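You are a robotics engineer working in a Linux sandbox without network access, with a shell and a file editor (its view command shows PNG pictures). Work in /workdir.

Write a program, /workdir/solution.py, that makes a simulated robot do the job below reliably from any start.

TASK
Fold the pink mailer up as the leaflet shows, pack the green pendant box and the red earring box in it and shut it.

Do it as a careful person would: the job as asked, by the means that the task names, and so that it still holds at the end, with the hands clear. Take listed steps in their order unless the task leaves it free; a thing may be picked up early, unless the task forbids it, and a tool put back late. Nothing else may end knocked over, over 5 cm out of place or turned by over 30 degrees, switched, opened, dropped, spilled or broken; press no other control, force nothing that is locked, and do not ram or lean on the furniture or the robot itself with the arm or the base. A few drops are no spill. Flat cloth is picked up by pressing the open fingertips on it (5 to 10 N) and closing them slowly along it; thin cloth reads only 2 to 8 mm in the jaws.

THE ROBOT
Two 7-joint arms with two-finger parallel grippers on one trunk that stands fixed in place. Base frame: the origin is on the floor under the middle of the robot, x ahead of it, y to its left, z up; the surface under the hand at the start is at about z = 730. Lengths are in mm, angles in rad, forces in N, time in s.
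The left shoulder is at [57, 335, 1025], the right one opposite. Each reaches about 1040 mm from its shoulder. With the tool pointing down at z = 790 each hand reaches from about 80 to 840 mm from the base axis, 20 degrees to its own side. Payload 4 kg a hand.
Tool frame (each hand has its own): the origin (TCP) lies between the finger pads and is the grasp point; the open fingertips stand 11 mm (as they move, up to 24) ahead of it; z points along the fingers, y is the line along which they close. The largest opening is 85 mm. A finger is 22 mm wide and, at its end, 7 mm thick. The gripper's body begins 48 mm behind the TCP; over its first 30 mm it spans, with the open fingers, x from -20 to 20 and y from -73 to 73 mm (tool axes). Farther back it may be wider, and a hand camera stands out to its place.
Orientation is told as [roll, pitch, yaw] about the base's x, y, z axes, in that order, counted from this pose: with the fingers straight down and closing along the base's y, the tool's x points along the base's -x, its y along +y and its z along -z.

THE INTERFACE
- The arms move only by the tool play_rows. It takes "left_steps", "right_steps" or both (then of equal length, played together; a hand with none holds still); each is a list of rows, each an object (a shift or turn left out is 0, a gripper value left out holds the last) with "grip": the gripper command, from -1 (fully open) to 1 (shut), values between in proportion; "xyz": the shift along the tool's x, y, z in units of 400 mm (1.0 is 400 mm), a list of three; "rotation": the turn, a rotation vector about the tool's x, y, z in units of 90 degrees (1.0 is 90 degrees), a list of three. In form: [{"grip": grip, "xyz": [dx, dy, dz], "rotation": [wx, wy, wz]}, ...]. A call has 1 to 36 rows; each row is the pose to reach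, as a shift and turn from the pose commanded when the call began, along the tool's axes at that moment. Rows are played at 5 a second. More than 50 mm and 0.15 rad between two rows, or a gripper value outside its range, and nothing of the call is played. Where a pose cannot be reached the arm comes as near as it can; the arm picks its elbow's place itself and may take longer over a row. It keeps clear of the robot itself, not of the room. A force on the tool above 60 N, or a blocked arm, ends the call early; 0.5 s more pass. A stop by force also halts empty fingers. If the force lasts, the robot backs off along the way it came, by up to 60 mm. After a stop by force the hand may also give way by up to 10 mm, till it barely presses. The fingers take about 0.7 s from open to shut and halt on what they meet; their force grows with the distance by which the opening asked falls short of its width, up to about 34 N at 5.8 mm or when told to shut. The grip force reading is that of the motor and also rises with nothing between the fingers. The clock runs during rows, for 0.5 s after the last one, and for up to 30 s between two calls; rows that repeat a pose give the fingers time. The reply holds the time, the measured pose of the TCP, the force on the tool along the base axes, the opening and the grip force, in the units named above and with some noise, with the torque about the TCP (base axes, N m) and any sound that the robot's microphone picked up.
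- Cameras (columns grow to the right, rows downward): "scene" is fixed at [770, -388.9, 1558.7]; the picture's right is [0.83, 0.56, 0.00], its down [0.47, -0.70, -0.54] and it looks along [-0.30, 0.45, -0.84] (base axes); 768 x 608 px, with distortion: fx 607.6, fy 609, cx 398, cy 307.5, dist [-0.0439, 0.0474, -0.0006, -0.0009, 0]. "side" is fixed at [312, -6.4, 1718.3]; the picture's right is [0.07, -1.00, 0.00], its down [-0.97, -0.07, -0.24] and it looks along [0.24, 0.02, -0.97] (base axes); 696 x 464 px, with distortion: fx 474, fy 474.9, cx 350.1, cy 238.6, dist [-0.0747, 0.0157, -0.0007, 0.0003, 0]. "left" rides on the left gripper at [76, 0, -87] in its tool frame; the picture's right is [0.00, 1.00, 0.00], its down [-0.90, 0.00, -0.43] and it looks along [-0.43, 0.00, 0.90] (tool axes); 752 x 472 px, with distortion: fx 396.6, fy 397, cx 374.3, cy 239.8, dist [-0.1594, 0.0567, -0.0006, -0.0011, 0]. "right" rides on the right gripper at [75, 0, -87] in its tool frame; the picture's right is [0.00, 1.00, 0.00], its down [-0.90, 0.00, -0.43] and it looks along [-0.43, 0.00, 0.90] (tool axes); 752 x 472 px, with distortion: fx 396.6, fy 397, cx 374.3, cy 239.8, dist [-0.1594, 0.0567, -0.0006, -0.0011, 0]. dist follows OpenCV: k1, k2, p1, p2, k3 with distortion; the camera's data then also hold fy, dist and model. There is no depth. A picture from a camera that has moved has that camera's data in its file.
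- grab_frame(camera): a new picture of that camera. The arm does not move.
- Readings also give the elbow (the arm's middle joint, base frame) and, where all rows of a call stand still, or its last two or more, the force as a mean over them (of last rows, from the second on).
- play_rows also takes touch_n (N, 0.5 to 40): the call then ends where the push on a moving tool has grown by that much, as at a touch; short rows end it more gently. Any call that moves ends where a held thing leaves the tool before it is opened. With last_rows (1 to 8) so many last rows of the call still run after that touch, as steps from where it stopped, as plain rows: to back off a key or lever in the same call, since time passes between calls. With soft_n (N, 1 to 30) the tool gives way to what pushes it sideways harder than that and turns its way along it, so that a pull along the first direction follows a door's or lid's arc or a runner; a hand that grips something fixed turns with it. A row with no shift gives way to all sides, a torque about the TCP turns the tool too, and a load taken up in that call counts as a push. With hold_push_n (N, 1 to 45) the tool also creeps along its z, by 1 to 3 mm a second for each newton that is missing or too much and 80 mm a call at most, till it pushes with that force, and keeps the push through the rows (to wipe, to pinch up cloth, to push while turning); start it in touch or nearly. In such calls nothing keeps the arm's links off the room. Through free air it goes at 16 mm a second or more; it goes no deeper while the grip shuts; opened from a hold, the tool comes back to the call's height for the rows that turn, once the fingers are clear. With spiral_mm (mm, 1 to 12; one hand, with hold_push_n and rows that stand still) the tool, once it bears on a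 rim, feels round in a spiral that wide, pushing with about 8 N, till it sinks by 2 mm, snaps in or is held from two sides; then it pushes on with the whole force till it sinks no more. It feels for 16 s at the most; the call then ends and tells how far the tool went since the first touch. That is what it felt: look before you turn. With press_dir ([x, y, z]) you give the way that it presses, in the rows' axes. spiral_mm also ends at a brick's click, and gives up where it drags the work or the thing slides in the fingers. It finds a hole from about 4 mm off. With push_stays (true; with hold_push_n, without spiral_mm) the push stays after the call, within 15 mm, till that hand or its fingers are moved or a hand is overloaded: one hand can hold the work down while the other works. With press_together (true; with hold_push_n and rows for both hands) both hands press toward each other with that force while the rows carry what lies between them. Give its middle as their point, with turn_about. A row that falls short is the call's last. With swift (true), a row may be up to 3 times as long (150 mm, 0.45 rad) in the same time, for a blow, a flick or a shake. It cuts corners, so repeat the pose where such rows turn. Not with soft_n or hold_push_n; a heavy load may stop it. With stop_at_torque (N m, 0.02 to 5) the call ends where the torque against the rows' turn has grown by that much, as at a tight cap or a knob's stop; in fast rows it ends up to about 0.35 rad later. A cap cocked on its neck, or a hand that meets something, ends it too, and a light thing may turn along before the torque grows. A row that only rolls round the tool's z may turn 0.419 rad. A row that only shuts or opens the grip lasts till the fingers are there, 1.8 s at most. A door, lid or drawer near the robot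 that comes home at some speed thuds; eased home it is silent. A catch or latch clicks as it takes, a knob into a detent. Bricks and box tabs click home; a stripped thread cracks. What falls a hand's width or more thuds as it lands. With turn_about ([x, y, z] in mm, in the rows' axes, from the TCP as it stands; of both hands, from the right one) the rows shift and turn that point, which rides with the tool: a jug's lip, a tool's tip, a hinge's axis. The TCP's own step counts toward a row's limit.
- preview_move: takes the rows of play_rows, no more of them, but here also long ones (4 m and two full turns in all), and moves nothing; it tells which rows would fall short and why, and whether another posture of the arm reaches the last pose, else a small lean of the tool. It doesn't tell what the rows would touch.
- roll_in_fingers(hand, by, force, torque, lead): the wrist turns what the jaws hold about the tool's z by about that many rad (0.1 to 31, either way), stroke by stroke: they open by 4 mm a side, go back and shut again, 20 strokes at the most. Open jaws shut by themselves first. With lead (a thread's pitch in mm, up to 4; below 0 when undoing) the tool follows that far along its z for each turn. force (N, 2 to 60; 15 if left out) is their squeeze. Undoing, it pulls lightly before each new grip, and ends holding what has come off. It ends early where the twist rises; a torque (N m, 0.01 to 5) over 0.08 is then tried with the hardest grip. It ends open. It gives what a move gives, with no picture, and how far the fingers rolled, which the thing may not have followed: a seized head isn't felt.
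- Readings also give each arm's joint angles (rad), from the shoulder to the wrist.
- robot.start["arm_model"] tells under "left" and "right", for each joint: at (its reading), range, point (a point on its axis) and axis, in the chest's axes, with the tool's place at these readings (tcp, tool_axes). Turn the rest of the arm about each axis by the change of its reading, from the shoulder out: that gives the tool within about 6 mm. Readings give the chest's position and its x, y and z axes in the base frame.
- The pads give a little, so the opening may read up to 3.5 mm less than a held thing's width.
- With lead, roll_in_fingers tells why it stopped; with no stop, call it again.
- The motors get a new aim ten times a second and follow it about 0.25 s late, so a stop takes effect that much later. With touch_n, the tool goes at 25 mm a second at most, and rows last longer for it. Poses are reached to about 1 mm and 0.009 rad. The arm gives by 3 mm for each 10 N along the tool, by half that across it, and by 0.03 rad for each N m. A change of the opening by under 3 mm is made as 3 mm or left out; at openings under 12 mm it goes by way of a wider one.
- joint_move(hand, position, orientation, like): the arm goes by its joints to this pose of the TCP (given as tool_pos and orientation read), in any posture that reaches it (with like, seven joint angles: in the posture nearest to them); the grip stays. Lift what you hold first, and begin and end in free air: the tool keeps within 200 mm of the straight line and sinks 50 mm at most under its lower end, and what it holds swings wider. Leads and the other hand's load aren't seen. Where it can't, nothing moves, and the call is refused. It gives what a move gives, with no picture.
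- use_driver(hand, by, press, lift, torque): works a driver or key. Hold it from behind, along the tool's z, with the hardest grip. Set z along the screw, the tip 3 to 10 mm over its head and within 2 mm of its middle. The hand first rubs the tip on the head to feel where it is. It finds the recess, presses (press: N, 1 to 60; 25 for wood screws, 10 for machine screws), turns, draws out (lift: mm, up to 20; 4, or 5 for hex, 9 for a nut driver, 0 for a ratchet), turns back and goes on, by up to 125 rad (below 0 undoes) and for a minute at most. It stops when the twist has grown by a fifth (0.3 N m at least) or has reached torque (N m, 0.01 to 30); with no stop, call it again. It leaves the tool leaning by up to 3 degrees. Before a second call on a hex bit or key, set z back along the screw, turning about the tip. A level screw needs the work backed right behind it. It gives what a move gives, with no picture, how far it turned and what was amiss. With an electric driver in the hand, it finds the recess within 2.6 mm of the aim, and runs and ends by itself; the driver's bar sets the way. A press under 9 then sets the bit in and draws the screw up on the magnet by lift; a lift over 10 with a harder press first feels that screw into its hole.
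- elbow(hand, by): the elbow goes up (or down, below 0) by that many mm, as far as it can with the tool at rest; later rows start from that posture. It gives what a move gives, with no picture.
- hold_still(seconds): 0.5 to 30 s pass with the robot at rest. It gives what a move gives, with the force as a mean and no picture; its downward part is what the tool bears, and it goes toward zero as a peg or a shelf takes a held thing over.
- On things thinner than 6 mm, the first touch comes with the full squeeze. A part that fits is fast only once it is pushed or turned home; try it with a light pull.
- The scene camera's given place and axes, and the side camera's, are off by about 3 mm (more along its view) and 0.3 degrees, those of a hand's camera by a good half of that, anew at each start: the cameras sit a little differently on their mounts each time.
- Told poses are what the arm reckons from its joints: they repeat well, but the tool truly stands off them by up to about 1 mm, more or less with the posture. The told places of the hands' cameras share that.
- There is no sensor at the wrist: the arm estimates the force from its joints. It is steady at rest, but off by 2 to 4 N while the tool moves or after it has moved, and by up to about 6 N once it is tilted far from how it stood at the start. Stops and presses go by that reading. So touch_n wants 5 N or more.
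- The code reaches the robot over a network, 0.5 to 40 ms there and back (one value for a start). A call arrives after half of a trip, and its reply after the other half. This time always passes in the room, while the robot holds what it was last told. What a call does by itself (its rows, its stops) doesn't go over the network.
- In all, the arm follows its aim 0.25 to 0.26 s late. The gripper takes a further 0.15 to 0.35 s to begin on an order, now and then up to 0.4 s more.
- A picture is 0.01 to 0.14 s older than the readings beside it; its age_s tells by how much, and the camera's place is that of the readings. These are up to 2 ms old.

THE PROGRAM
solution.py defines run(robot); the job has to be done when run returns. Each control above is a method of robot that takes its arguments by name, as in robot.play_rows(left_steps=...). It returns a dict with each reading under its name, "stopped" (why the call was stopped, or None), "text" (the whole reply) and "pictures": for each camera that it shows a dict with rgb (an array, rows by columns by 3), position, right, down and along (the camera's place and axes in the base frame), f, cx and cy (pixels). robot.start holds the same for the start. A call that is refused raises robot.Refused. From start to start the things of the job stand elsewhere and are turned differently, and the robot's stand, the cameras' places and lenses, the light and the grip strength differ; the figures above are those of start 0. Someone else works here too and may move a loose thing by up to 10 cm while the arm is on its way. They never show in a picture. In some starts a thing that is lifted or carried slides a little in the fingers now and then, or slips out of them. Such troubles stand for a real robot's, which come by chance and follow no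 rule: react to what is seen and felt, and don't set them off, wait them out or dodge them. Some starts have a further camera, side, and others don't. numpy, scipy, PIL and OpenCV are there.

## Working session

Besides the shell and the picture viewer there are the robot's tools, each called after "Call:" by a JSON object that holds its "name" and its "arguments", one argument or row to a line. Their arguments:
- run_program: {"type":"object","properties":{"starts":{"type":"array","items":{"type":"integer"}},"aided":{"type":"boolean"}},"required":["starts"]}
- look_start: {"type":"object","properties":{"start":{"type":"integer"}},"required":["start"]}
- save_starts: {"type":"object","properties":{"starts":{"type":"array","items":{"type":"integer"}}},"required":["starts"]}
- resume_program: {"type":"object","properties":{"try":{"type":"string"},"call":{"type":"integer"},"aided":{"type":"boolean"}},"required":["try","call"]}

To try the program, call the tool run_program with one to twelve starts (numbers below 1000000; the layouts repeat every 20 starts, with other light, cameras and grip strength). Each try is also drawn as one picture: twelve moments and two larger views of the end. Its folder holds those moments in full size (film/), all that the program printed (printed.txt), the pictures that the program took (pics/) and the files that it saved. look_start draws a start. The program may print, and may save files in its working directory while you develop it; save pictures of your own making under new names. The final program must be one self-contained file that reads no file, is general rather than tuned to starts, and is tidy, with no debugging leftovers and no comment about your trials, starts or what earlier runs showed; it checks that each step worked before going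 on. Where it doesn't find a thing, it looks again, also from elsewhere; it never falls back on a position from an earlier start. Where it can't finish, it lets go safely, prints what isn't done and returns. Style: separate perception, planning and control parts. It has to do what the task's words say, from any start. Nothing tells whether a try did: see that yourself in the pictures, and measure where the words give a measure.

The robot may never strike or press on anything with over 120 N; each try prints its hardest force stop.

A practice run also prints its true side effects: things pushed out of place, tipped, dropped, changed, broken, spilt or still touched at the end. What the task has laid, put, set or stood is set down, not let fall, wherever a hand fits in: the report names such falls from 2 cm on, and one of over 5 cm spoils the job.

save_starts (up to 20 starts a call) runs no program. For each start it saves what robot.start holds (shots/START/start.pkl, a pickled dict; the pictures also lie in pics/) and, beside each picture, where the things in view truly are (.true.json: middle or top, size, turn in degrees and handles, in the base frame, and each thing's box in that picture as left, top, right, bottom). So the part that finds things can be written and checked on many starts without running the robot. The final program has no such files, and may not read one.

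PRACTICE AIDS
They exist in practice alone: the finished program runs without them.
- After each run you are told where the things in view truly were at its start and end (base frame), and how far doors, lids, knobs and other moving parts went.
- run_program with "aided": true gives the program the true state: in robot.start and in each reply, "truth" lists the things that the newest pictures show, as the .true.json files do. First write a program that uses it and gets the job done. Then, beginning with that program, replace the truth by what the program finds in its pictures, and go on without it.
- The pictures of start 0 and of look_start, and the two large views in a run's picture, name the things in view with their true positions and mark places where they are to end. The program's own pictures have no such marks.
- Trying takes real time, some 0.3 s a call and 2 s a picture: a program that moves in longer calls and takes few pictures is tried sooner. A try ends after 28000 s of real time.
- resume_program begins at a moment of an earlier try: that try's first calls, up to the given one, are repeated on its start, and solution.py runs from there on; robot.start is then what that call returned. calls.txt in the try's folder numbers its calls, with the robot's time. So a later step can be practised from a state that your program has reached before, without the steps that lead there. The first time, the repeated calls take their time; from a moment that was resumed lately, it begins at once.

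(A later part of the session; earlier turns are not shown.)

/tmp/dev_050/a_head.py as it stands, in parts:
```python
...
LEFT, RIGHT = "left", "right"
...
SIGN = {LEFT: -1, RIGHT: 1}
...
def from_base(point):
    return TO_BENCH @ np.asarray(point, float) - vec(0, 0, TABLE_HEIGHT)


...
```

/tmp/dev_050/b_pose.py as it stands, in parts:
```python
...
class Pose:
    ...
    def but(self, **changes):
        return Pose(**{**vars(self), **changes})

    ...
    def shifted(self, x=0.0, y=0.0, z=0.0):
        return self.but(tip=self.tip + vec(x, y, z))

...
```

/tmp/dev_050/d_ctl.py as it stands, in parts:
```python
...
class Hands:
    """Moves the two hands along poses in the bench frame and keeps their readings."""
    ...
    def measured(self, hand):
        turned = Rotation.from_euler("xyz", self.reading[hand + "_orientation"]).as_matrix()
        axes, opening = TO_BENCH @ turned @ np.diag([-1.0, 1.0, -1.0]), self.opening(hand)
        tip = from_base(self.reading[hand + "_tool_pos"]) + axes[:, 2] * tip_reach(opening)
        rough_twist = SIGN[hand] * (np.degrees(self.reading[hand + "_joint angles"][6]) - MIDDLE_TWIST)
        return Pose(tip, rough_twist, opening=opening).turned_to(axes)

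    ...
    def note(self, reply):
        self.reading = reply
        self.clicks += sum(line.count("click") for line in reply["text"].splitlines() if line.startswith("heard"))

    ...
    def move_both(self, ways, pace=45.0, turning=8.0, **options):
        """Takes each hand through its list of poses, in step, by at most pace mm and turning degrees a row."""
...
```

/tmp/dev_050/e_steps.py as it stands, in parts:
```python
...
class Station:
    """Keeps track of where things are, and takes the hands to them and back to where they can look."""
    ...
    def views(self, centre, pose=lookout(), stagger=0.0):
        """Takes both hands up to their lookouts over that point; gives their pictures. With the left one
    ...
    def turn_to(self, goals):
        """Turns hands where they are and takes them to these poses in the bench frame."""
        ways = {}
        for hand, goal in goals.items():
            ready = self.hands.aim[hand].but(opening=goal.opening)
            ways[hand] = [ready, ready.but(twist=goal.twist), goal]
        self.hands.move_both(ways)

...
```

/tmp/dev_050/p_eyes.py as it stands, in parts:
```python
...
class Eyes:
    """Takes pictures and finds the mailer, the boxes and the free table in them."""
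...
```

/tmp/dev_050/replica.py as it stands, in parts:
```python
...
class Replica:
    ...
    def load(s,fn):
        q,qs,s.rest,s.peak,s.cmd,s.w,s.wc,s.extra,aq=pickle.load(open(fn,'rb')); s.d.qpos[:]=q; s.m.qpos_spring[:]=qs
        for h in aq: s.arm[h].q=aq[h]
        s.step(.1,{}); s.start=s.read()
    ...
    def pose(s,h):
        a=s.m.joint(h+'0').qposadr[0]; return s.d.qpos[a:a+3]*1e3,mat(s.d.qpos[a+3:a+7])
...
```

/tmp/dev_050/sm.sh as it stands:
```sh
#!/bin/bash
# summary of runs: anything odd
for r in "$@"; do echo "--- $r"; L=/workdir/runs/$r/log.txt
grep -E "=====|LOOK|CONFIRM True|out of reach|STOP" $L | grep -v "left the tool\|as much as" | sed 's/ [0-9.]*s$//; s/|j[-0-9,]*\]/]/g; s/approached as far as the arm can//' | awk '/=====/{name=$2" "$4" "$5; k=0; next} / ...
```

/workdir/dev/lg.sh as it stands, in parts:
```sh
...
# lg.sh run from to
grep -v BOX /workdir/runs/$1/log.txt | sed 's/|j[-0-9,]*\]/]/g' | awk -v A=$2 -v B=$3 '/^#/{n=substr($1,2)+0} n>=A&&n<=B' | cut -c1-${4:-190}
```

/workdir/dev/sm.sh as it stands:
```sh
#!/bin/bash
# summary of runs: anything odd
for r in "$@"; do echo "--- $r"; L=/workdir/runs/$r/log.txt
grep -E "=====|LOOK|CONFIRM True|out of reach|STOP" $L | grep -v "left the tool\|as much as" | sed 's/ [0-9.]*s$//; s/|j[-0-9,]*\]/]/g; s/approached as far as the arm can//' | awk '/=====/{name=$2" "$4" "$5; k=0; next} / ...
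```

```bash
cd /workdir/dev; ./sm.sh 050_start21 050_start25 050_start29 050_start26 050_start30 | cut -c1-260 | head -90
```

```text
--- 050_start21
  raising front wall (2):  0.8,-0.2,-0.4 sup 0.99 front=64/64
  rolling left side (2):  -0.3,1.3,0.2 sup 0.98 LO=89/90 LI=92/86
  shutting lid : #323 t666 shut_lid:1384/turn_to L[-128,-92,291|-0,0,0|w0] R[126,-23,292|1,0,2|w48]  ['right hand out of reach, : row 10 (row 10: joint 6, 7 at its end (1 is at the ']
  shutting lid : #328 t677 look:1107/views L[-149,-340,288|-0,0,0|w0] R[144,-19,256|0,0,3|w48]  ["left hand out of reach, : row 2 (row 2: the arm would meet the robot's body; s"]
  shutting lid : #331 t681 withdraw:1148/back_out R[162,-20,260|-2,-0,3|w85]  ['right hand out of reach, : row 3 (row 3: joint 6, 7 at its end (1 is at the sh']
--- 050_start25
  raising front wall (2):  -0.8,1.7,0.4 sup 0.99
  raising front wall (3):  -0.0,0.6,-0.4 sup 0.99 front=62/63
  folding left ears: #128 t257 fold_ears:1284/turn_to L[-129,-92,292|0,1,-1|w0] R[128,-26,291|0,0,-1|w0]  ['right hand out of reach, : row 9 (row 9: joint 6, 7 at its end (1 is at the sh']
  folding left ears: #137 t273 fold_ears:1284/turn_to L[-129,-90,293|1,-0,-2|w0] R[127,-25,292|-1,1,-1|w0]  ['right hand out of reach, : row 9 (row 9: joint 6, 7 at its end (1 is at the sh']
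  folding left ears (2):  -0.4,0.7,-0.4 sup 0.86 LFE=-33/-21 LBE=-8/-10
  folding left ears: #146 t290 fold_ears:1284/turn_to L[-130,-91,292|1,-0,0|w0] R[126,-25,292|0,-1,-1|w0]  ['right hand out of reach, : row 9 (row 9: joint 6, 7 at its end (1 is at the sh']
  folding left ears (3):  -1.0,1.0,-0.4 sup 0.88 LFE=-27/-21 LBE=-8/-10
  folding left ears: #155 t307 fold_ears:1284/turn_to L[-128,-92,292|0,1,0|w0] R[127,-26,292|-1,1,-2|w0]  ['right hand out of reach, : row 9 (row 9: joint 6, 7 at its end (1 is at the sh']
  folding left ears (4):  -0.7,1.2,-0.4 sup 0.87 LFE=-27/-21 LBE=-10/-10 front=88/81
  folding left ears: #164 t324 fold_ears:1284/turn_to L[-129,-91,291|3,-1,-1|w0] R[126,-25,292|1,-1,-2|w0]  ['right hand out of reach, : row 9 (row 9: joint 6, 7 at its end (1 is at the sh']
  folding left ears (5):  -0.8,1.3,-0.4 sup 0.88 LFE=-27/-21 LBE=-9/-10 front=88/81
  folding left ears: #173 t340 fold_ears:1284/turn_to L[-128,-91,292|0,-0,1|w0] R[126,-25,292|0,-0,-2|w0]  ['right hand out of reach, : row 9 (row 9: joint 6, 7 at its end (1 is at the sh']
  folding left ears (6):  -0.7,0.9,-0.4 sup 0.86 LFE=-32/-21 LBE=-8/-10
  folding left ears: #182 t357 fold_ears:1284/turn_to L[-129,-91,292|1,-1,-1|w0] R[126,-25,292|-1,-1,-2|w0]  ['right hand out of reach, : row 9 (row 9: joint 6, 7 at its end (1 is at the sh']
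  folding left ears (7):  -0.2,0.8,-0.4 sup 0.88 LFE=-27/-21 LBE=-8/-10 front=88/81
  folding left ears: #191 t373 fold_ears:1284/turn_to L[-131,-91,293|1,0,-1|w0] R[126,-26,291|1,1,-1|w0]  ['right hand out of reach, : row 9 (row 9: joint 6, 7 at its end (1 is at the sh']
  folding left ears (8):  -1.0,1.8,-0.4 sup 0.89 LFE=-27/-21 LBE=-8/-10
  folding left ears: #200 t390 fold_ears:1284/turn_to L[-129,-91,292|0,-1,1|w0] R[127,-25,292|-1,-1,-1|w0]  ['right hand out of reach, : row 9 (row 9: joint 6, 7 at its end (1 is at the sh']
  folding left ears (9):  -0.8,1.0,-0.4 sup 0.92 LFE=-22/-21 LBE=-9/-10
--- 050_start29
  folding right ears (1):  1.5,-1.3,0.3 sup 0.86 RFE=93/92 RBE=88/87 front=87/77
  folding left ears: #103 t216 fold_ears:1284/turn_to L[-126,-97,293|0,3,0|w0] R[130,-27,291|-0,2,0|w0]  ['right hand out of reach, : row 10 (row 10: joint 6, 7 at its end (1 is at the ']
  folding left ears (1):  1.3,-1.0,0.3 sup 0.90 LFE=-2/-15 LBE=-10/-11 front=88/77
  folding left ears: #112 t232 fold_ears:1284/turn_to L[-126,-95,292|1,1,-0|w0] R[130,-25,290|-0,-1,-2|w0]  ['right hand out of reach, : row 10 (row 10: joint 6, 7 at its end (1 is at the ']
  folding left ears (2):  0.7,-0.9,0.3 sup 0.90 LFE=-1/-15 LBE=-10/-11 front=88/77
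  folding left ears: #121 t248 fold_ears:1284/turn_to L[-125,-95,292|-2,0,1|w0] R[129,-26,291|-0,1,-1|w0]  ['right hand out of reach, : row 10 (row 10: joint 6, 7 at its end (1 is at the ']
  folding left ears (3):  0.6,-0.7,0.3 sup 0.89 LFE=-1/-15 LBE=-10/-11 front=88/77
  folding left ears: #130 t264 fold_ears:1284/turn_to L[-126,-95,293|0,-0,2|w0] R[129,-26,291|-1,-0,-1|w0]  ['right hand out of reach, : row 10 (row 10: joint 6, 7 at its end (1 is at the ']
  folding left ears (4):  0.1,-0.9,0.3 sup 0.89 LFE=0/-15 LBE=-10/-11 front=88/77
  folding left ears: #139 t280 fold_ears:1284/turn_to L[-126,-94,292|1,1,1|w0] R[130,-25,291|-2,1,-2|w0]  ['right hand out of reach, : row 10 (row 10: joint 6, 7 at its end (1 is at the ']
  folding left ears (5):  0.8,-1.0,0.3 sup 0.89 LFE=0/-15 LBE=-10/-11 front=88/77
  folding left ears: #148 t296 fold_ears:1284/turn_to L[-126,-95,292|2,1,1|w0] R[128,-25,291|-2,2,-0|w0]  ['right hand out of reach, : row 10 (row 10: joint 6, 7 at its end (1 is at the ']
  folding left ears (6):  1.1,-0.8,0.3 sup 0.90 LFE=0/-15 LBE=-10/-11 front=88/77
  folding left ears: #157 t311 fold_ears:1284/turn_to L[-125,-96,291|0,0,2|w0] R[130,-26,291|-1,1,0|w0]  ['right hand out of reach, : row 10 (row 10: joint 6, 7 at its end (1 is at the ']
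  folding left ears (7):  1.1,-0.9,0.3 sup 0.89 LFE=24/-15 LBE=-10/-11 front=88/77
  folding left ears: #166 t327 fold_ears:1284/turn_to L[-125,-94,292|0,1,2|w0] R[129,-25,291|-1,1,-1|w0]  ['right hand out of reach, : row 10 (row 10: joint 6, 7 at its end (1 is at the ']
  folding left ears (8):  0.7,-0.6,0.3 sup 0.90 LFE=24/-15 LBE=-10/-11 front=88/77
  folding left ears: #175 t343 fold_ears:1284/turn_to L[-126,-94,292|-0,2,3|w0] R[130,-25,290|-2,1,-1|w0]  ['right hand out of reach, : row 10 (row 10: joint 6, 7 at its end (1 is at the ']
  folding left ears (9):  1.6,-1.6,0.3 sup 0.90 LFE=-0/-15 LBE=-10/-11 front=88/77
--- 050_start26
  raising front wall (2):  -0.6,-0.1,0.5 sup 0.99
  raising front wall (3):  -0.8,0.0,0.5 sup 0.99
  raising front wall (4):  -1.4,0.8,0.4 sup 0.99 front=63/64
  raising left side: #193 t377 crease_side:1317 L[-144,-3,26|-5,-1,3|w3] R[32,-7,6|4,-2,47|w0]  ['left hand out of reach, : row 1 (row 1: joint 1 at its end (1 is at the should']
  raising left side: #195 t384 crease_side:1321 L[-144,-3,26|-5,-3,3|w3] R[32,-7,6|4,-2,47|w0]  ['left hand out of reach, : row 1 (row 1: joint 1 at its end (1 is at the should']
  raising left side: #197 t387 withdraw:1148/back_out L[-141,-2,32|0,-0,-0|w17] R[32,-7,6|4,-2,47|w0] LI=25 LO=27 LS=56 ['left hand out of reach, : row 3 (row 3: joint 1 at its end (1 is at the should']
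  rolling left side (2):  -1.4,0.5,-0.3 sup 0.97 LO=88/90 LI=93/94 LS=93/86
--- 050_start30
  raising front wall (2):  0.6,-0.0,0.3 sup 0.99 front=64/64
  raising left side: #161 t339 crease_side:1317 L[-144,-4,25|-16,-5,6|w3] R[34,-8,5|-0,-3,40|w0] LBE=84 LI=8 LO=18 LS=88 ['left hand out of reach, : row 14 (row 14: joint 1 at its end (1 is at the shou']
  raising left side: #163 t345 crease_side:1321 L[-144,-6,25|-15,-6,5|w3] R[34,-7,5|0,-3,41|w0]  ['left hand out of reach, : row 1 (row 1: joint 1 at its end (1 is at the should']
  raising left side: #165 t348 withdraw:1148/back_out L[-135,-6,31|-2,0,-1|w18] R[35,-7,5|0,-3,41|w0] LI=19 LO=26 LS=69 ['left hand out of reach, : row 3 (row 3: joint 1 at its end (1 is at the should']
  rolling left side (2):  -0.6,-0.3,0.0 sup 0.97 LO=87/90 LI=93/86
```

```bash
cd /workdir/dev; cat dry.sh; wc -l dry.py geo.py replica.py
```

```text
(python3 dry.py 0 1 2 3 4 5 6 7 8 9 > /tmp/d1.txt 2>&1 & python3 dry.py 10 11 12 13 14 15 16 17 18 19 > /tmp/d2.txt 2>&1; wait); cat /tmp/d1.txt /tmp/d2.txt | sed "s/array(//g; s/pinch_front_wall//g; s/[()']//g" | cut -c1-150
   89 dry.py
   88 geo.py
  159 replica.py
  336 total
```

```bash
cd /workdir; ls runs/050_start25; head -c 600 runs/050_start25/calls.txt; echo; sed -n '/^#12[0-9] /p;/^#13[0-7] /p' runs/050_start25/log.txt | cut -c1-260; grep "^A " runs/050_start*/log.txt
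```

```text
calls.txt
clutter.png
film
film.png
log.txt
pics
printed.txt
records.pkl
solution.py
survey.pkl
1 3.6 s play_rows
2 5.8 s play_rows
3 5.8 s grab_frame
4 5.9 s grab_frame
5 9.2 s play_rows
6 9.2 s grab_frame
7 9.2 s grab_frame
8 11.3 s play_rows
9 14.5 s play_rows
10 14.5 s grab_frame
11 16.1 s play_rows
12 16.1 s grab_frame
13 18.4 s play_rows
14 19.6 s play_rows
15 21.3 s play_rows
16 22.4 s play_rows
17 23.9 s play_rows
18 26.2 s play_rows
19 28.9 s play_rows
20 31.0 s play_rows
21 31.7 s play_rows
22 31.7 s grab_frame
23 31.8 s grab_frame
24 36.4 s play_rows
25 36.5 s grab_frame
26 36.5 s grab_frame
27 37.7 s play_rows
28 38.8 s play_rows
29 39.8 s play_rows
30 39.8 s grab_frame
31 39
#120 t241 fold_ears:1290/wait L[-35,-6,5|0,-1,37|w0|j-26,-96] R[56,32,14|-2,-2,-1|w0|j-75,55] 
#121 t242 fold_ears:1290/push_round L[-35,-6,5|0,-1,37|w0|j-26,-96] R[99,28,14|-1,2,-3|w0|j-66,68] RBE=89
#122 t244 fold_ears:1291 L[-35,-6,5|0,-1,37|w0|j-26,-96] R[145,27,25|-1,-0,-5|w0|j-63,73] 
#123 t245 fold_ears:1297 L[-35,-6,5|0,-1,37|w0|j-26,-96] R[150,-31,26|-1,2,-3|w0|j-42,68] 
#124 t246 fold_ears:1298/ease L[-35,-7,6|-1,2,3|w0|j-26,-96] 
#125 t252 look:1107/views L[-129,-92,291|-0,-0,-0|w85|j-122,96] R[127,-26,291|0,0,-2|w85|j16,-47] 
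#128 t257 fold_ears:1284/turn_to L[-129,-92,292|0,1,-1|w0|j-128,111] R[128,-26,291|0,0,-1|w0|j115,-175]  ['right hand out of reach, approached as far as the arm can: row 9 (row 9: joint 6, 7 at its end (1 is at the sh']
#129 t260 withdraw:1148/back_out L[-28,-148,460|-0,-2,-1|w0|j-127,99] 
#130 t261 withdraw:1148/back_out L[-28,-148,460|-0,-1,-1|w0|j-127,99] 
#131 t262 withdraw:1148/back_out R[127,-25,291|-0,-0,-2|w0|j115,-175] 
#132 t263 withdraw:1148/back_out R[127,-25,291|-0,-0,-2|w0|j115,-175] 
#133 t267 look:1107/views L[-29,-146,460|-0,1,1|w85|j-126,85] R[126,-25,292|-1,0,-3|w85|j27,-43] 
#134 t268 look:1107/settle L[-128,-90,292|1,0,-1|w85|j-121,98] R[126,-25,292|-2,-0,-1|w85|j27,-43] 
#137 t273 fold_ears:1284/turn_to L[-129,-90,293|1,-0,-2|w0|j-127,112] R[127,-25,292|-1,1,-1|w0|j116,-175]  ['right hand out of reach, approached as far as the arm can: row 9 (row 9: joint 6, 7 at its end (1 is at the sh']
runs/050_start21/log.txt:A [-62. 380.   0.] B [-62. 416.   0.]
runs/050_start23/log.txt:A [-62. 380.   0.] B [-62. 416.   0.]
runs/050_start24/log.txt:A [-212.  380.    0.] B [-212.  422.    0.]
runs/050_start25/log.txt:A [-170.  380.    0.] B [-170.  422.    0.]
runs/050_start26/log.txt:A [-32. 380.   0.] B [-32. 416.   0.]
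runs/050_start29/log.txt:A [-116.  410.    0.] B [-110.  440.    0.]
runs/050_start30/log.txt:A [-32. 404.   0.] B [-32. 434.   0.]
runs/050_start31/log.txt:A [-74. 380.   0.] B [-74. 416.   0.]
runs/050_start33/log.txt:A [-62. 380.   0.] B [-62. 416.   0.]
runs/050_start39/log.txt:A [-224.  380.    0.] B [-224.  428.    0.]
```

```bash
cd /workdir/dev; cat dry.py; cat geo.py
```

```text
"""kinematic dry run over the layouts: reach, joint limits, clearances"""
from sim import *
import pickle,geo,inspect
from scipy.spatial.transform import Rotation as Rot
G=load(); globals().update(G)
L=pickle.load(open('layouts.pkl','rb')); TB=TO_BENCH; ZT=vec(0,0,730)
def tp(t): return vec(-t['centre'][1],t['centre'][0],(t['yaw']+270)%360-180)
SHIRT=pickle.load(open('shirts.pkl','rb'))
def where():
    return '/'.join(f'{f.function}:{f.lineno}' for f in inspect.stack(0)[::-1] if f.filename=='sol' and f.function not in('do','perform','call','play','move','move_both','follow','run'))
class Fake:
    class Refused(Exception): pass
    def __init__(s,i):
        s.i=i; s.warn={}; s.t=0; s.n=0; st=pickle.load(open(f'../shots/{i}/start.pkl','rb')); s.arm={h:geo.Arm(h,i) for h in SIGN}; s.w={h:85. for h in SIGN}; s.held=3
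        s.cmd={h:(from_base(st[h+'_tool_pos']),DOWN) for h in SIGN}; s.start=s.read(); s.sx,s.sy=SHIRT[i]
    def read(s):
        r={'stopped':None,'text':'','pictures':{}}
        for h,(p,R) in s.cmd.items(): r[h+'_tool_pos']=TB.T@(p+ZT); r[h+'_orientation']=Rot.from_matrix(TB.T@R@geo.R0).as_euler('xyz'); r[h+'_width']=s.w[h]; r[h+'_ft_force']=np.zeros(3); r[h+'_joint angles']=s.arm[h].q
        return r
    def note(s,k,v,low=True):
        k=(k,s.wh)
        if k not in s.warn or (v<s.warn[k])==low: s.warn[k]=round(float(v),2)
    def play_rows(s,left_steps=None,right_steps=None,**kw):
        S={h:v for h,v in(('left',left_steps),('right',right_steps)) if v}; c0=dict(s.cmd); s.wh=where(); s.t+=.5; s.n+=1
        for i in range(len(list(S.values())[0])):
            s.t+=.2
            for h,v in S.items():
                p,R=c0[h]; g=(p+R@np.array(v[i]['xyz'])*400,R@Rot.from_rotvec(np.array(v[i]['rotation'])*np.pi/2).as_matrix())
                s.w[h]=(1-v[i]['grip'])*42.5 if v[i]['grip']<1 else (s.w[h] if 'pick' not in s.wh and 'pack' in s.wh or 'park' in s.wh and 'pick' not in s.wh else s.held)
                dp=np.linalg.norm(g[0]-s.cmd[h][0]); rv=Rot.from_matrix(g[1].T@s.cmd[h][1]).as_rotvec(); da=np.linalg.norm(rv)
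                if dp>50 or da>(.419 if dp<.01 and abs(rv[2])>.9999*da else .15): s.note('ROW',max(dp/50,da/.15),False)
                s.cmd[h]=g; a=s.arm[h]; e,mg=a.ik(TB.T@(g[0]+ZT),TB.T@g[1])
                if e>1: s.note(h[0]+' IK',e,False)
                if mg.min()<.03: s.note(f'{h[0]} j{mg.argmin()+1}',mg.min())
                d=np.linalg.norm(a.P[5]-a.P[1])
                if d>725: s.note(h[0]+' stretch',d,False)
            if i%2: continue
            W={h:geo.world_pts((*s.cmd[h],5*round(s.w[h]/5)))[0][::7] for h in SIGN}
            if np.linalg.norm(s.cmd['left'][0]-s.cmd['right'][0])<330:
                g=geo.cKDTree(W['left']).query(W['right'],distance_upper_bound=40)[0].min()
                if g<18: s.note('hands',g)
            for h in S:
                P=W[h]; bx=lambda x0,x1,y0,y1,z0,z1:np.linalg.norm(np.maximum(np.maximum(vec(x0,y0,z0)-P,P-vec(x1,y1,z1)),0),axis=1).min()
                e=s.sy-215; k=P[:,2]<275
                for n,g in(('plate',bx(-400,400,-100,130,150,166)),('tray',bx(s.sx-925,s.sx-659,s.sy-183,s.sy+217,0,40)),('shirt',bx(s.sx-88,s.sx+88,s.sy-85,s.sy+85,0,40)),
                           ('leaflet',((e+461+P[k,2]*.362-P[k,1])*.94).min() if k.any() else 99)):
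                    if g<20: s.note(h[0]+' '+n,g)
        return s.read()
    def hold_still(s,seconds): s.t+=seconds; return s.read()
class DryHands(Hands):
    def press(s,hand,force): s.unloaded[hand]=s.aim[hand]; s.robot.t+=3
    def drag(s,hand,d): Hands.drag(s,hand,d); s.job.mailer['y']+=d/2
    def push_along(s,hand,poses,d,f): s.play({hand:poses})
    def call(s,b,o):
        s.clicks+=1
        for h,p in b.items():
            if p[-1].squeeze: s.robot.held=p[-1].opening
            else: s.robot.held=0
        r=Hands.call(s,b,o)
        for h,p in b.items(): s.robot.w[h]=p[-1].opening
        s.reading=s.robot.read(); return r
class DryEyes:
    fixed=[]
    def __init__(s,i): s.T=L[i]; s.sx,s.sy=SHIRT[i]
    def first_pictures(s): return []
    def take(s,*c): return []
    def search_mailer(s,*a): return state_at(tp(s.T['pink mailer']))
    def calibrate(s,b,p): return b
    def follow_mailer(s,st,p,h,l): return st
    def has_moved(s,*a): return False
    def find_box(s,box,p,c,r): return tp(s.T[box.name]) if r>200 else c
    def clutter(s,*a):
        X,Y=MAP_X,MAP_Y; return ((Y<s.sy-215)|(Y>s.sy+246)|(X<s.sx-659)|(abs(X-s.sx)<88)&(abs(Y-s.sy)<85)).astype(float)
for i in map(int,sys.argv[1:]):
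    r=Fake(i); j=Job(DryHands(r),DryEyes(i)); log=[]; j.hands.job=j
    def wrap(n):
        f=getattr(j,n)
        def g(*a):
            v=f(*a); log.append((n,v) if n[1]=='i' else (a[0].name[:3],np.round(j.boxes[a[0]][:2]))); return v
        setattr(j,n,g)
    wrap('park'); wrap('pinch_front_wall')
    try: j.do()
    except Trouble as t: print('TROUBLE',t)
    print(i,tp(L[i]['pink mailer']),'A',j.flat_place[:2],'B',j.folding_place[:2],f't{r.t:.0f} n{r.n}',log)
    K={}
    for (k,w),v in r.warn.items():
        if 'j7' in k or 'tray' in k and v>17 or 'shirt' in k and v>12 or k=='hands' and 'crease' in w and v>7: continue
        K.setdefault(k,[]).append((v,w))
    for k,l in list(K.items())[:7]: print('    ',k,len(l),[f"{v} {w[-60:] if 'IK' in k else w.split('/')[0]}" for v,w in l[:3]])
import numpy as np,cv2,pickle
from model import *
from scipy.spatial import cKDTree
from functools import lru_cache
R0=np.diag([-1.,1.,-1.])
@lru_cache(None)
def hand_pts(w):
    P=[];N=[]
    for c,R,h,name in hand_boxes(w):
        st=2.5 if name in('pad','fing') else (8 if name in('body','vis') else 4)
        g=[np.linspace(-a,a,max(2,int(2*a/st)+1)) for a in h]
        G=np.stack(np.meshgrid(*g,indexing='ij'),-1).reshape(-1,3); G=G[(np.abs(np.abs(G)-h)<1e-6).any(1)]
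        P.append(G@R.T+c); N+= [name]*len(G)
    return np.vstack(P),np.array(N)
def poly_sd(poly,q):
    poly=np.array(poly,float); a=poly; b=np.roll(poly,-1,0); e=b-a
    d=q[:,None]-a; t=np.clip((d*e).sum(-1)/(e*e).sum(-1),0,1); dist=np.linalg.norm(d-t[...,None]*e,axis=-1).min(1)
    cr=((a[:,1]>q[:,None,1])!=(b[:,1]>q[:,None,1]))&(q[:,None,0]<a[:,0]+(q[:,None,1]-a[:,1])*e[:,0]/np.where(e[:,1]==0,1e-9,e[:,1]))
    return np.where(cr.sum(1)%2==1,-dist,dist)
def world_pts(pose):
    p,R,w=pose; P,N=hand_pts(int(round(w))); return P@R.T+p,N
def clear(pose,ang,lim=8):
    P,N=world_pts(pose); out={}
    i=P[:,2].argmin()
    if P[i,2]<lim: out['table']=(round(P[i,2],1),N[i])
    for n,(R,t) in frames(ang).items():
        q=(P-t)@R; m=np.abs(q[:,2]-MID)<lim+2
        if not m.any(): continue
        s=poly_sd(PANELS[n][3],q[m,:2]); dz=np.abs(q[m,2]-MID)-MID
        d=np.hypot(np.maximum(s,0),np.maximum(dz,0)); pen=(s<0)&(dz<.8)
        for part in set(N[m][d<lim]):
            k=N[m]==part; v=d[k].min()
            if (pen&k).any():
                zz=q[N==part,2]-MID; v=min(v,-min(zz.max(),-zz.min(),-s[pen&k].min())) 
            key=n if part in('pad',) else n+'*'
            if key not in out or v<out[key][0]: out[key]=(round(v,1),part)
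    return {k:f'{v[0]}' +('' if v[1]=='pad' else '/'+v[1]) for k,v in out.items()}
def hand_gap(a,b):
    A,Na=world_pts(a);B,Nb=world_pts(b); d,j=cKDTree(A).query(B); i=d.argmin(); return f'{d[i]:.0f}({Na[j[i]]}-{Nb[i]})'
def render(ang,hands,views=((0,0),(90,0),(0,90),(35,30)),size=380,scale=.8,centre=(0,20,100)):
    faces=[]
    for n,(R,t) in frames(ang).items():
        poly=np.array([(x,y,MID) for x,y in PANELS[n][3]])@R.T+t; faces.append((poly,(170,160,240)))
    for k,(p,R,w) in enumerate(hands):
        for c,Rb,h,name in hand_boxes(w):
            for ax in range(3):
                for s in(-1,1):
                    o=[i for i in range(3) if i!=ax]; q=np.zeros((4,3)); q[:,ax]=s; q[:,o[0]]=[-1,1,1,-1]; q[:,o[1]]=[-1,-1,1,1]
                    faces.append((((q*h)@Rb.T+c)@R.T+p,(60,200,250) if name=='cam' else ((200,140,90),(90,170,90))[k%2]))
    ims=[]
    for az,el in views:
        Rv=turn(X_,el)@turn(Z_,-az); im=np.full((size,size,3),255,np.uint8); zb=np.full((size,size),1e9); yy,xx=np.mgrid[:size,:size]
        for poly,col in faces:
            q=(poly-centre)@Rv.T*scale; uv=np.c_[q[:,0]+size/2,size/2-q[:,2]]; nrm=np.cross(q[1]-q[0],q[2]-q[0]); nrm/=np.linalg.norm(nrm)+1e-9
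            m=np.zeros((size,size),np.uint8); pts=np.round(uv).astype(np.int32); cv2.fillPoly(m,[pts],1); cv2.polylines(m,[pts],True,2); i=m>0
            dep=np.clip(q[0,1]-(nrm[0]*(xx[i]-uv[0,0])-nrm[2]*(yy[i]-uv[0,1]))/(nrm[1] if abs(nrm[1])>1e-3 else 1e-3),q[:,1].min(),q[:,1].max())-(m[i]==2)*.7
            ok=dep<zb[i]; ii=(yy[i][ok],xx[i][ok]); zb[ii]=dep[ok]
            im[ii]=np.where((m[ii]==2)[:,None],np.array(col)*.45,np.array(col)*(.65+.35*abs(nrm[1])))
        if el==0: v=int(size/2+centre[2]*scale); cv2.line(im,(0,v),(size,v),(0,0,0),1)
        ims.append(im)
    return np.hstack(ims)
class Arm:
    def __init__(s,h,start=0):
        st=pickle.load(open(f'/workdir/shots/{start}/start.pkl','rb')); m=st['arm_model'][h]
        s.at=np.array(m['at']); s.rng=np.array(m['range']); s.pt=np.array(m['point'])+V(0,0,1024.8); s.ax=np.array([unit(a) for a in m['axis']])
        s.tcp=np.array(m['tcp'])+V(0,0,1024.8); s.R=np.array(m['tool_axes']).T; s.q=s.at.copy(); s.h=h
    def fk(s,q):
        R=np.eye(3);t=np.zeros(3);A=[];P=[]
        for i in range(7):
            a=R@s.ax[i];p=R@s.pt[i]+t;A.append(a);P.append(p)
            Q=Rot.from_rotvec(a*(q[i]-s.at[i])).as_matrix(); R=Q@R; t=Q@(t-p)+p
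        return R@s.tcp+t,R@s.R,np.array(A),np.array(P)
    def ik(s,p,R,it=25):
        q=s.q.copy(); mid=s.rng.mean(1); half=(s.rng[:,1]-s.rng[:,0])/2
        for k in range(it):
            c,Rc,A,P=s.fk(q); e=np.r_[(p-c)/300,Rot.from_matrix(R@Rc.T).as_rotvec()]
            if k>2 and np.linalg.norm(e)<1e-3: break
            J=np.vstack([np.cross(A,c-P).T/300,A.T]); u=(q-mid)/half
            Wt=np.ones(7)
            for _ in range(3):
                Ji=(J*Wt).T@np.linalg.inv((J*Wt)@J.T+1e-4*np.eye(6)); dq=Ji@e
                if k<3: dq+=(np.eye(7)-Ji@J)@((-.25*np.sign(u)*np.maximum(np.abs(u)-.85,0)/.15-.3*q*np.array([0,0,1,0,0,0,0]))*Wt)*.3
                bad=(np.abs((q+dq-mid)/half)>1)&(Wt>0)
                if not bad.any(): break
                Wt[bad]=1e-4
            q=np.clip(q+dq*min(1,.3/(np.abs(dq).max()+1e-9)),s.rng[:,0],s.rng[:,1])
        c,Rc,A,P=s.fk(q); s.q=q; s.P=P
        return np.linalg.norm(p-c)+300*Rot.from_matrix(R@Rc.T).magnitude(),(half-np.abs(q-mid))
```

```bash
cd /workdir; python3 - <<'E'
import pickle,numpy as np
st=pickle.load(open('shots/0/start.pkl','rb'))
for h in('left','right'):
    m=st['arm_model'][h]
    print(h); print(np.round(np.degrees(m['range']))); print(np.round(np.degrees(m['at']))); print(np.round(m['point'])); print(np.round(m['axis'],2)); print(m['tcp'])
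E
for s in 21 23 24 25 26 29 30 31 33 39; do echo "$s: $(grep '/views' runs/050_start$s/log.txt | sed 's/.*L\[[^j]*j\([-0-9,]*\)\] R\[[^j]*j\([-0-9,]*\)\].*/\1|\2/' | grep -v '#' | head -20 | tr '\n' ' ')"; done
```

```text
left
[[-175.  175.]
 [-126.  126.]
 [-175.  175.]
 [   2.  145.]
 [-175.  175.]
 [-117.  117.]
 [-175.  175.]]
[-30.  49. -75.  78.  46.  87. 139.]
[[  60.  330. -128.]
 [  57.  335.    0.]
 [ 191.  419.  139.]
 [ 325.  494.  283.]
 [ 480.  354.  275.]
 [ 559.  284.  268.]
 [ 559.  284.  101.]]
[[ 0.    0.   -1.  ]
 [-0.5   0.87  0.  ]
 [ 0.65  0.37  0.66]
 [ 0.42  0.55 -0.72]
 [ 0.75 -0.66 -0.06]
 [ 0.66  0.75  0.  ]
 [ 0.   -0.   -1.  ]]
[559.3, 283.8, -41.0]
right
[[-175.  175.]
 [-126.  126.]
 [-175.  175.]
 [   2.  145.]
 [-175.  175.]
 [-117.  117.]
 [-175.  175.]]
[-14.  32. -50.  85.  25.  75. 142.]
[[  60. -330. -128.]
 [  59. -335.    0.]
 [ 165. -369.  179.]
 [ 269. -391.  360.]
 [ 425. -263.  307.]
 [ 505. -200.  279.]
 [ 505. -200.  112.]]
[[ 0.    0.    1.  ]
 [ 0.25  0.97  0.  ]
 [-0.51  0.13 -0.85]
 [-0.47  0.78  0.4 ]
 [-0.76 -0.59  0.27]
 [-0.61  0.79 -0.  ]
 [-0.    0.    1.  ]]
[505.5, -199.7, -30.3]
21: 82,35|80,16 -26,158|-32,133 -15,165|-50,129 -24,166|-59,124 53,153|-87,98 63,147|-97,84 60,91|-93,88 61,92|-96,84 52,71|-99,80 56,80|-100,79 55,78|-100,80 52,73|-97,83 49,67|-103,74 54,76|-102,77 57,82|-98,81 58,85|-113,63 56,80|-4,-39 -46,-107|105,-166 
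23: 101,37|96,14 110,173|-8,134 56,140|-36,128 57,135|-56,120 56,137|-81,101 63,133|-85,93 57,151|-95,85 65,142|-98,82 61,93|-95,86 61,94|-96,84 51,71|-100,80 56,80|-99,80 50,69|-96,84 45,61|-103,74 47,65|-103,75 52,72|-101,78 55,80|-97,84 56,83|-102,78 49,68|-97,84 67,99|-87,103 
24: -103,-28|72,-3 -140,83|-43,100 -134,92|-43,98 -133,94|-63,84 -95,151|-56,94 -100,140|-77,77 -111,120|-82,72 -111,120|-77,76 -107,127|-80,74 -111,120|-77,76 -112,120|-79,75 -80,175|-78,75 -103,139|-60,91 -103,134|-59,92 -104,135|-36,106 -105,134|-12,117 -105,134|19,128 -108,128|-73,79 -119,108|-69,83 -104,130|-69,102 
25: -98,-15|88,0 -135,86|-24,109 -135,89|-39,103 -133,92|-53,93 -129,96|-74,76 -124,94|-94,66 -107,124|-87,74 -122,96|16,-47 -126,85|27,-43 -126,86|30,-43 -126,86|29,-43 -126,87|30,-43 -126,87|28,-43 -126,88|28,-44 -126,88|27,-44 -126,89|29,-44 -127,89|30,-43 
26: 105,30|-88,-25 44,152|-117,70 29,139|-103,97 20,141|-106,91 22,142|-102,98 62,112|-105,91 67,107|-99,88 67,120|-102,83 61,87|-100,86 62,89|-103,81 52,64|-104,80 55,71|-103,81 54,69|-102,83 49,61|-98,88 50,61|-99,87 54,70|-102,84 57,77|-102,83 58,78|-109,73 53,68|-109,73 74,98|-99,96 
29: 41,35|78,8 -78,135|-37,114 -88,144|-65,95 -5,171|-84,88 -23,170|-90,82 -22,171|9,-41 -138,103|26,-36 -134,102|26,-36 -132,103|30,-35 -131,102|26,-36 -128,101|30,-35 -127,100|30,-35 -123,99|26,-36 -121,98|30,-35 -120,97|26,-36 
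30: 64,24|62,19 -55,127|-56,122 -62,130|-65,116 -78,116|-66,116 2,157|-91,97 -18,157|-98,86 -18,158|-96,90 70,104|-99,85 53,65|-99,87 58,74|-98,87 57,72|-99,87 52,65|-96,90 50,63|-94,92 55,70|-99,86 60,79|-93,94 60,79|-107,76 56,72|-106,77 74,99|-100,97 
31: 103,29|36,-3 112,165|-61,134 143,176|-65,131 142,175|-86,110 137,171|-79,114 142,170|-102,80 138,175|-100,76 63,103|-100,77 61,97|-97,80 62,98|-97,81 52,74|-97,80 55,80|-97,81 52,75|-95,84 50,72|-102,74 54,79|-95,84 57,86|-88,93 59,89|-91,89 59,91|-89,91 60,94|-108,68 58,85|-109,66 
33: 85,35|56,2 -18,164|-54,122 -4,169|-72,114 1,168|-89,91 29,160|-96,85 66,144|-99,80 60,89|-96,84 60,90|-99,80 52,71|-100,78 56,79|-99,80 50,67|-96,85 49,67|-98,81 53,75|-97,82 56,82|-96,84 57,84|-110,67 52,72|-113,64 72,103|-95,93 
39: -105,-23|76,-8 -142,85|-40,94 -131,100|-13,108 -125,109|-27,101 -125,109|-71,71 -125,110|-68,73 -95,148|-62,87 -100,139|-76,75 -108,126|-81,72 -108,126|-79,73 -104,132|-78,74 -111,121|-76,76 -113,118|-73,78 -116,114|-55,92 -115,117|-55,92 -111,120|-54,93 -108,127|-30,108 -108,127|-2,120 -107,127|-76,76 -111,121|-68,83 
```

```bash
cd /workdir/dev; cat mk.sh
cat > x1.py <<'E'


def run(robot):
    H=Hands(robot); S=Station(H,Eyes(robot)); S.eyes.take=lambda *a:[]
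    def show(n):
        print(n,'t%.1f'%H.reading['t'],*[f"{h[0]} {np.round(np.degrees(H.reading[h+'_joint angles'])).astype(int).tolist()} e{np.round(from_base(H.reading[h+'_elbow'])).astype(int).tolist()}" for h in SIGN])
    def jm(h,like):
        try:
            r=robot.joint_move(hand=h,position=list(H.reading[h+'_tool_pos']),orientation=list(H.reading[h+'_orientation']),like=np.radians(like).tolist()); H.note(r); print('   ',[l[:200] for l in r['text'].split('\n') if ':' not in l[:22] or 'stop' in l][:3],np.round(H.measured(h).tip-H.aim[h].tip,1))
        except robot.Refused as e: print('   refused',str(e)[:300])
    show('start')
    S.turn_to({hand: pose.but(twist=-180 * SIGN[hand]) for hand, pose in H.aim.items()}); show('turned')
    S.views((-62,416),stagger=70); show('look')
    for h in SIGN:
        q=np.degrees(H.reading[h+'_joint angles']); f=q.copy(); f[4]-=180*np.sign(q[4]); f[5]*=-1; f[6]-=180*np.sign(q[6])
        jm(h,f); show('wristflip'); jm(h,q); show('back')
        f=q.copy(); f[0]-=180*np.sign(q[0]); f[1]*=-1; f[2]-=180*np.sign(q[2])
        jm(h,f); show('shoulderflip'); jm(h,q); show('back')
        jm(h,[-30,49,-75,78,46,87,100]); show('canon')
    try:
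        H.move_both({LEFT:[H.aim[LEFT].shifted(y=50),H.aim[LEFT].shifted(y=100),H.aim[LEFT].shifted(y=100,z=60)],RIGHT:[H.aim[RIGHT].shifted(z=300),H.aim[RIGHT].shifted(z=600),H.aim[RIGHT].shifted(z=300)]})
    except Mishap as m: print(m)
    print(H.reading['text'][:900]); print([np.round(H.measured(h).tip-H.aim[h].tip) for h in SIGN])
E
./mk.sh a_head.py p_see.py p_eyes.py b_pose.py c_plan.py d_ctl.py e_steps.py x1.py
```

```text
#!/bin/bash
cd /workdir/dev; cat "$@" > ../solution.py; python3 -m py_compile ../solution.py && echo ok
ok
```

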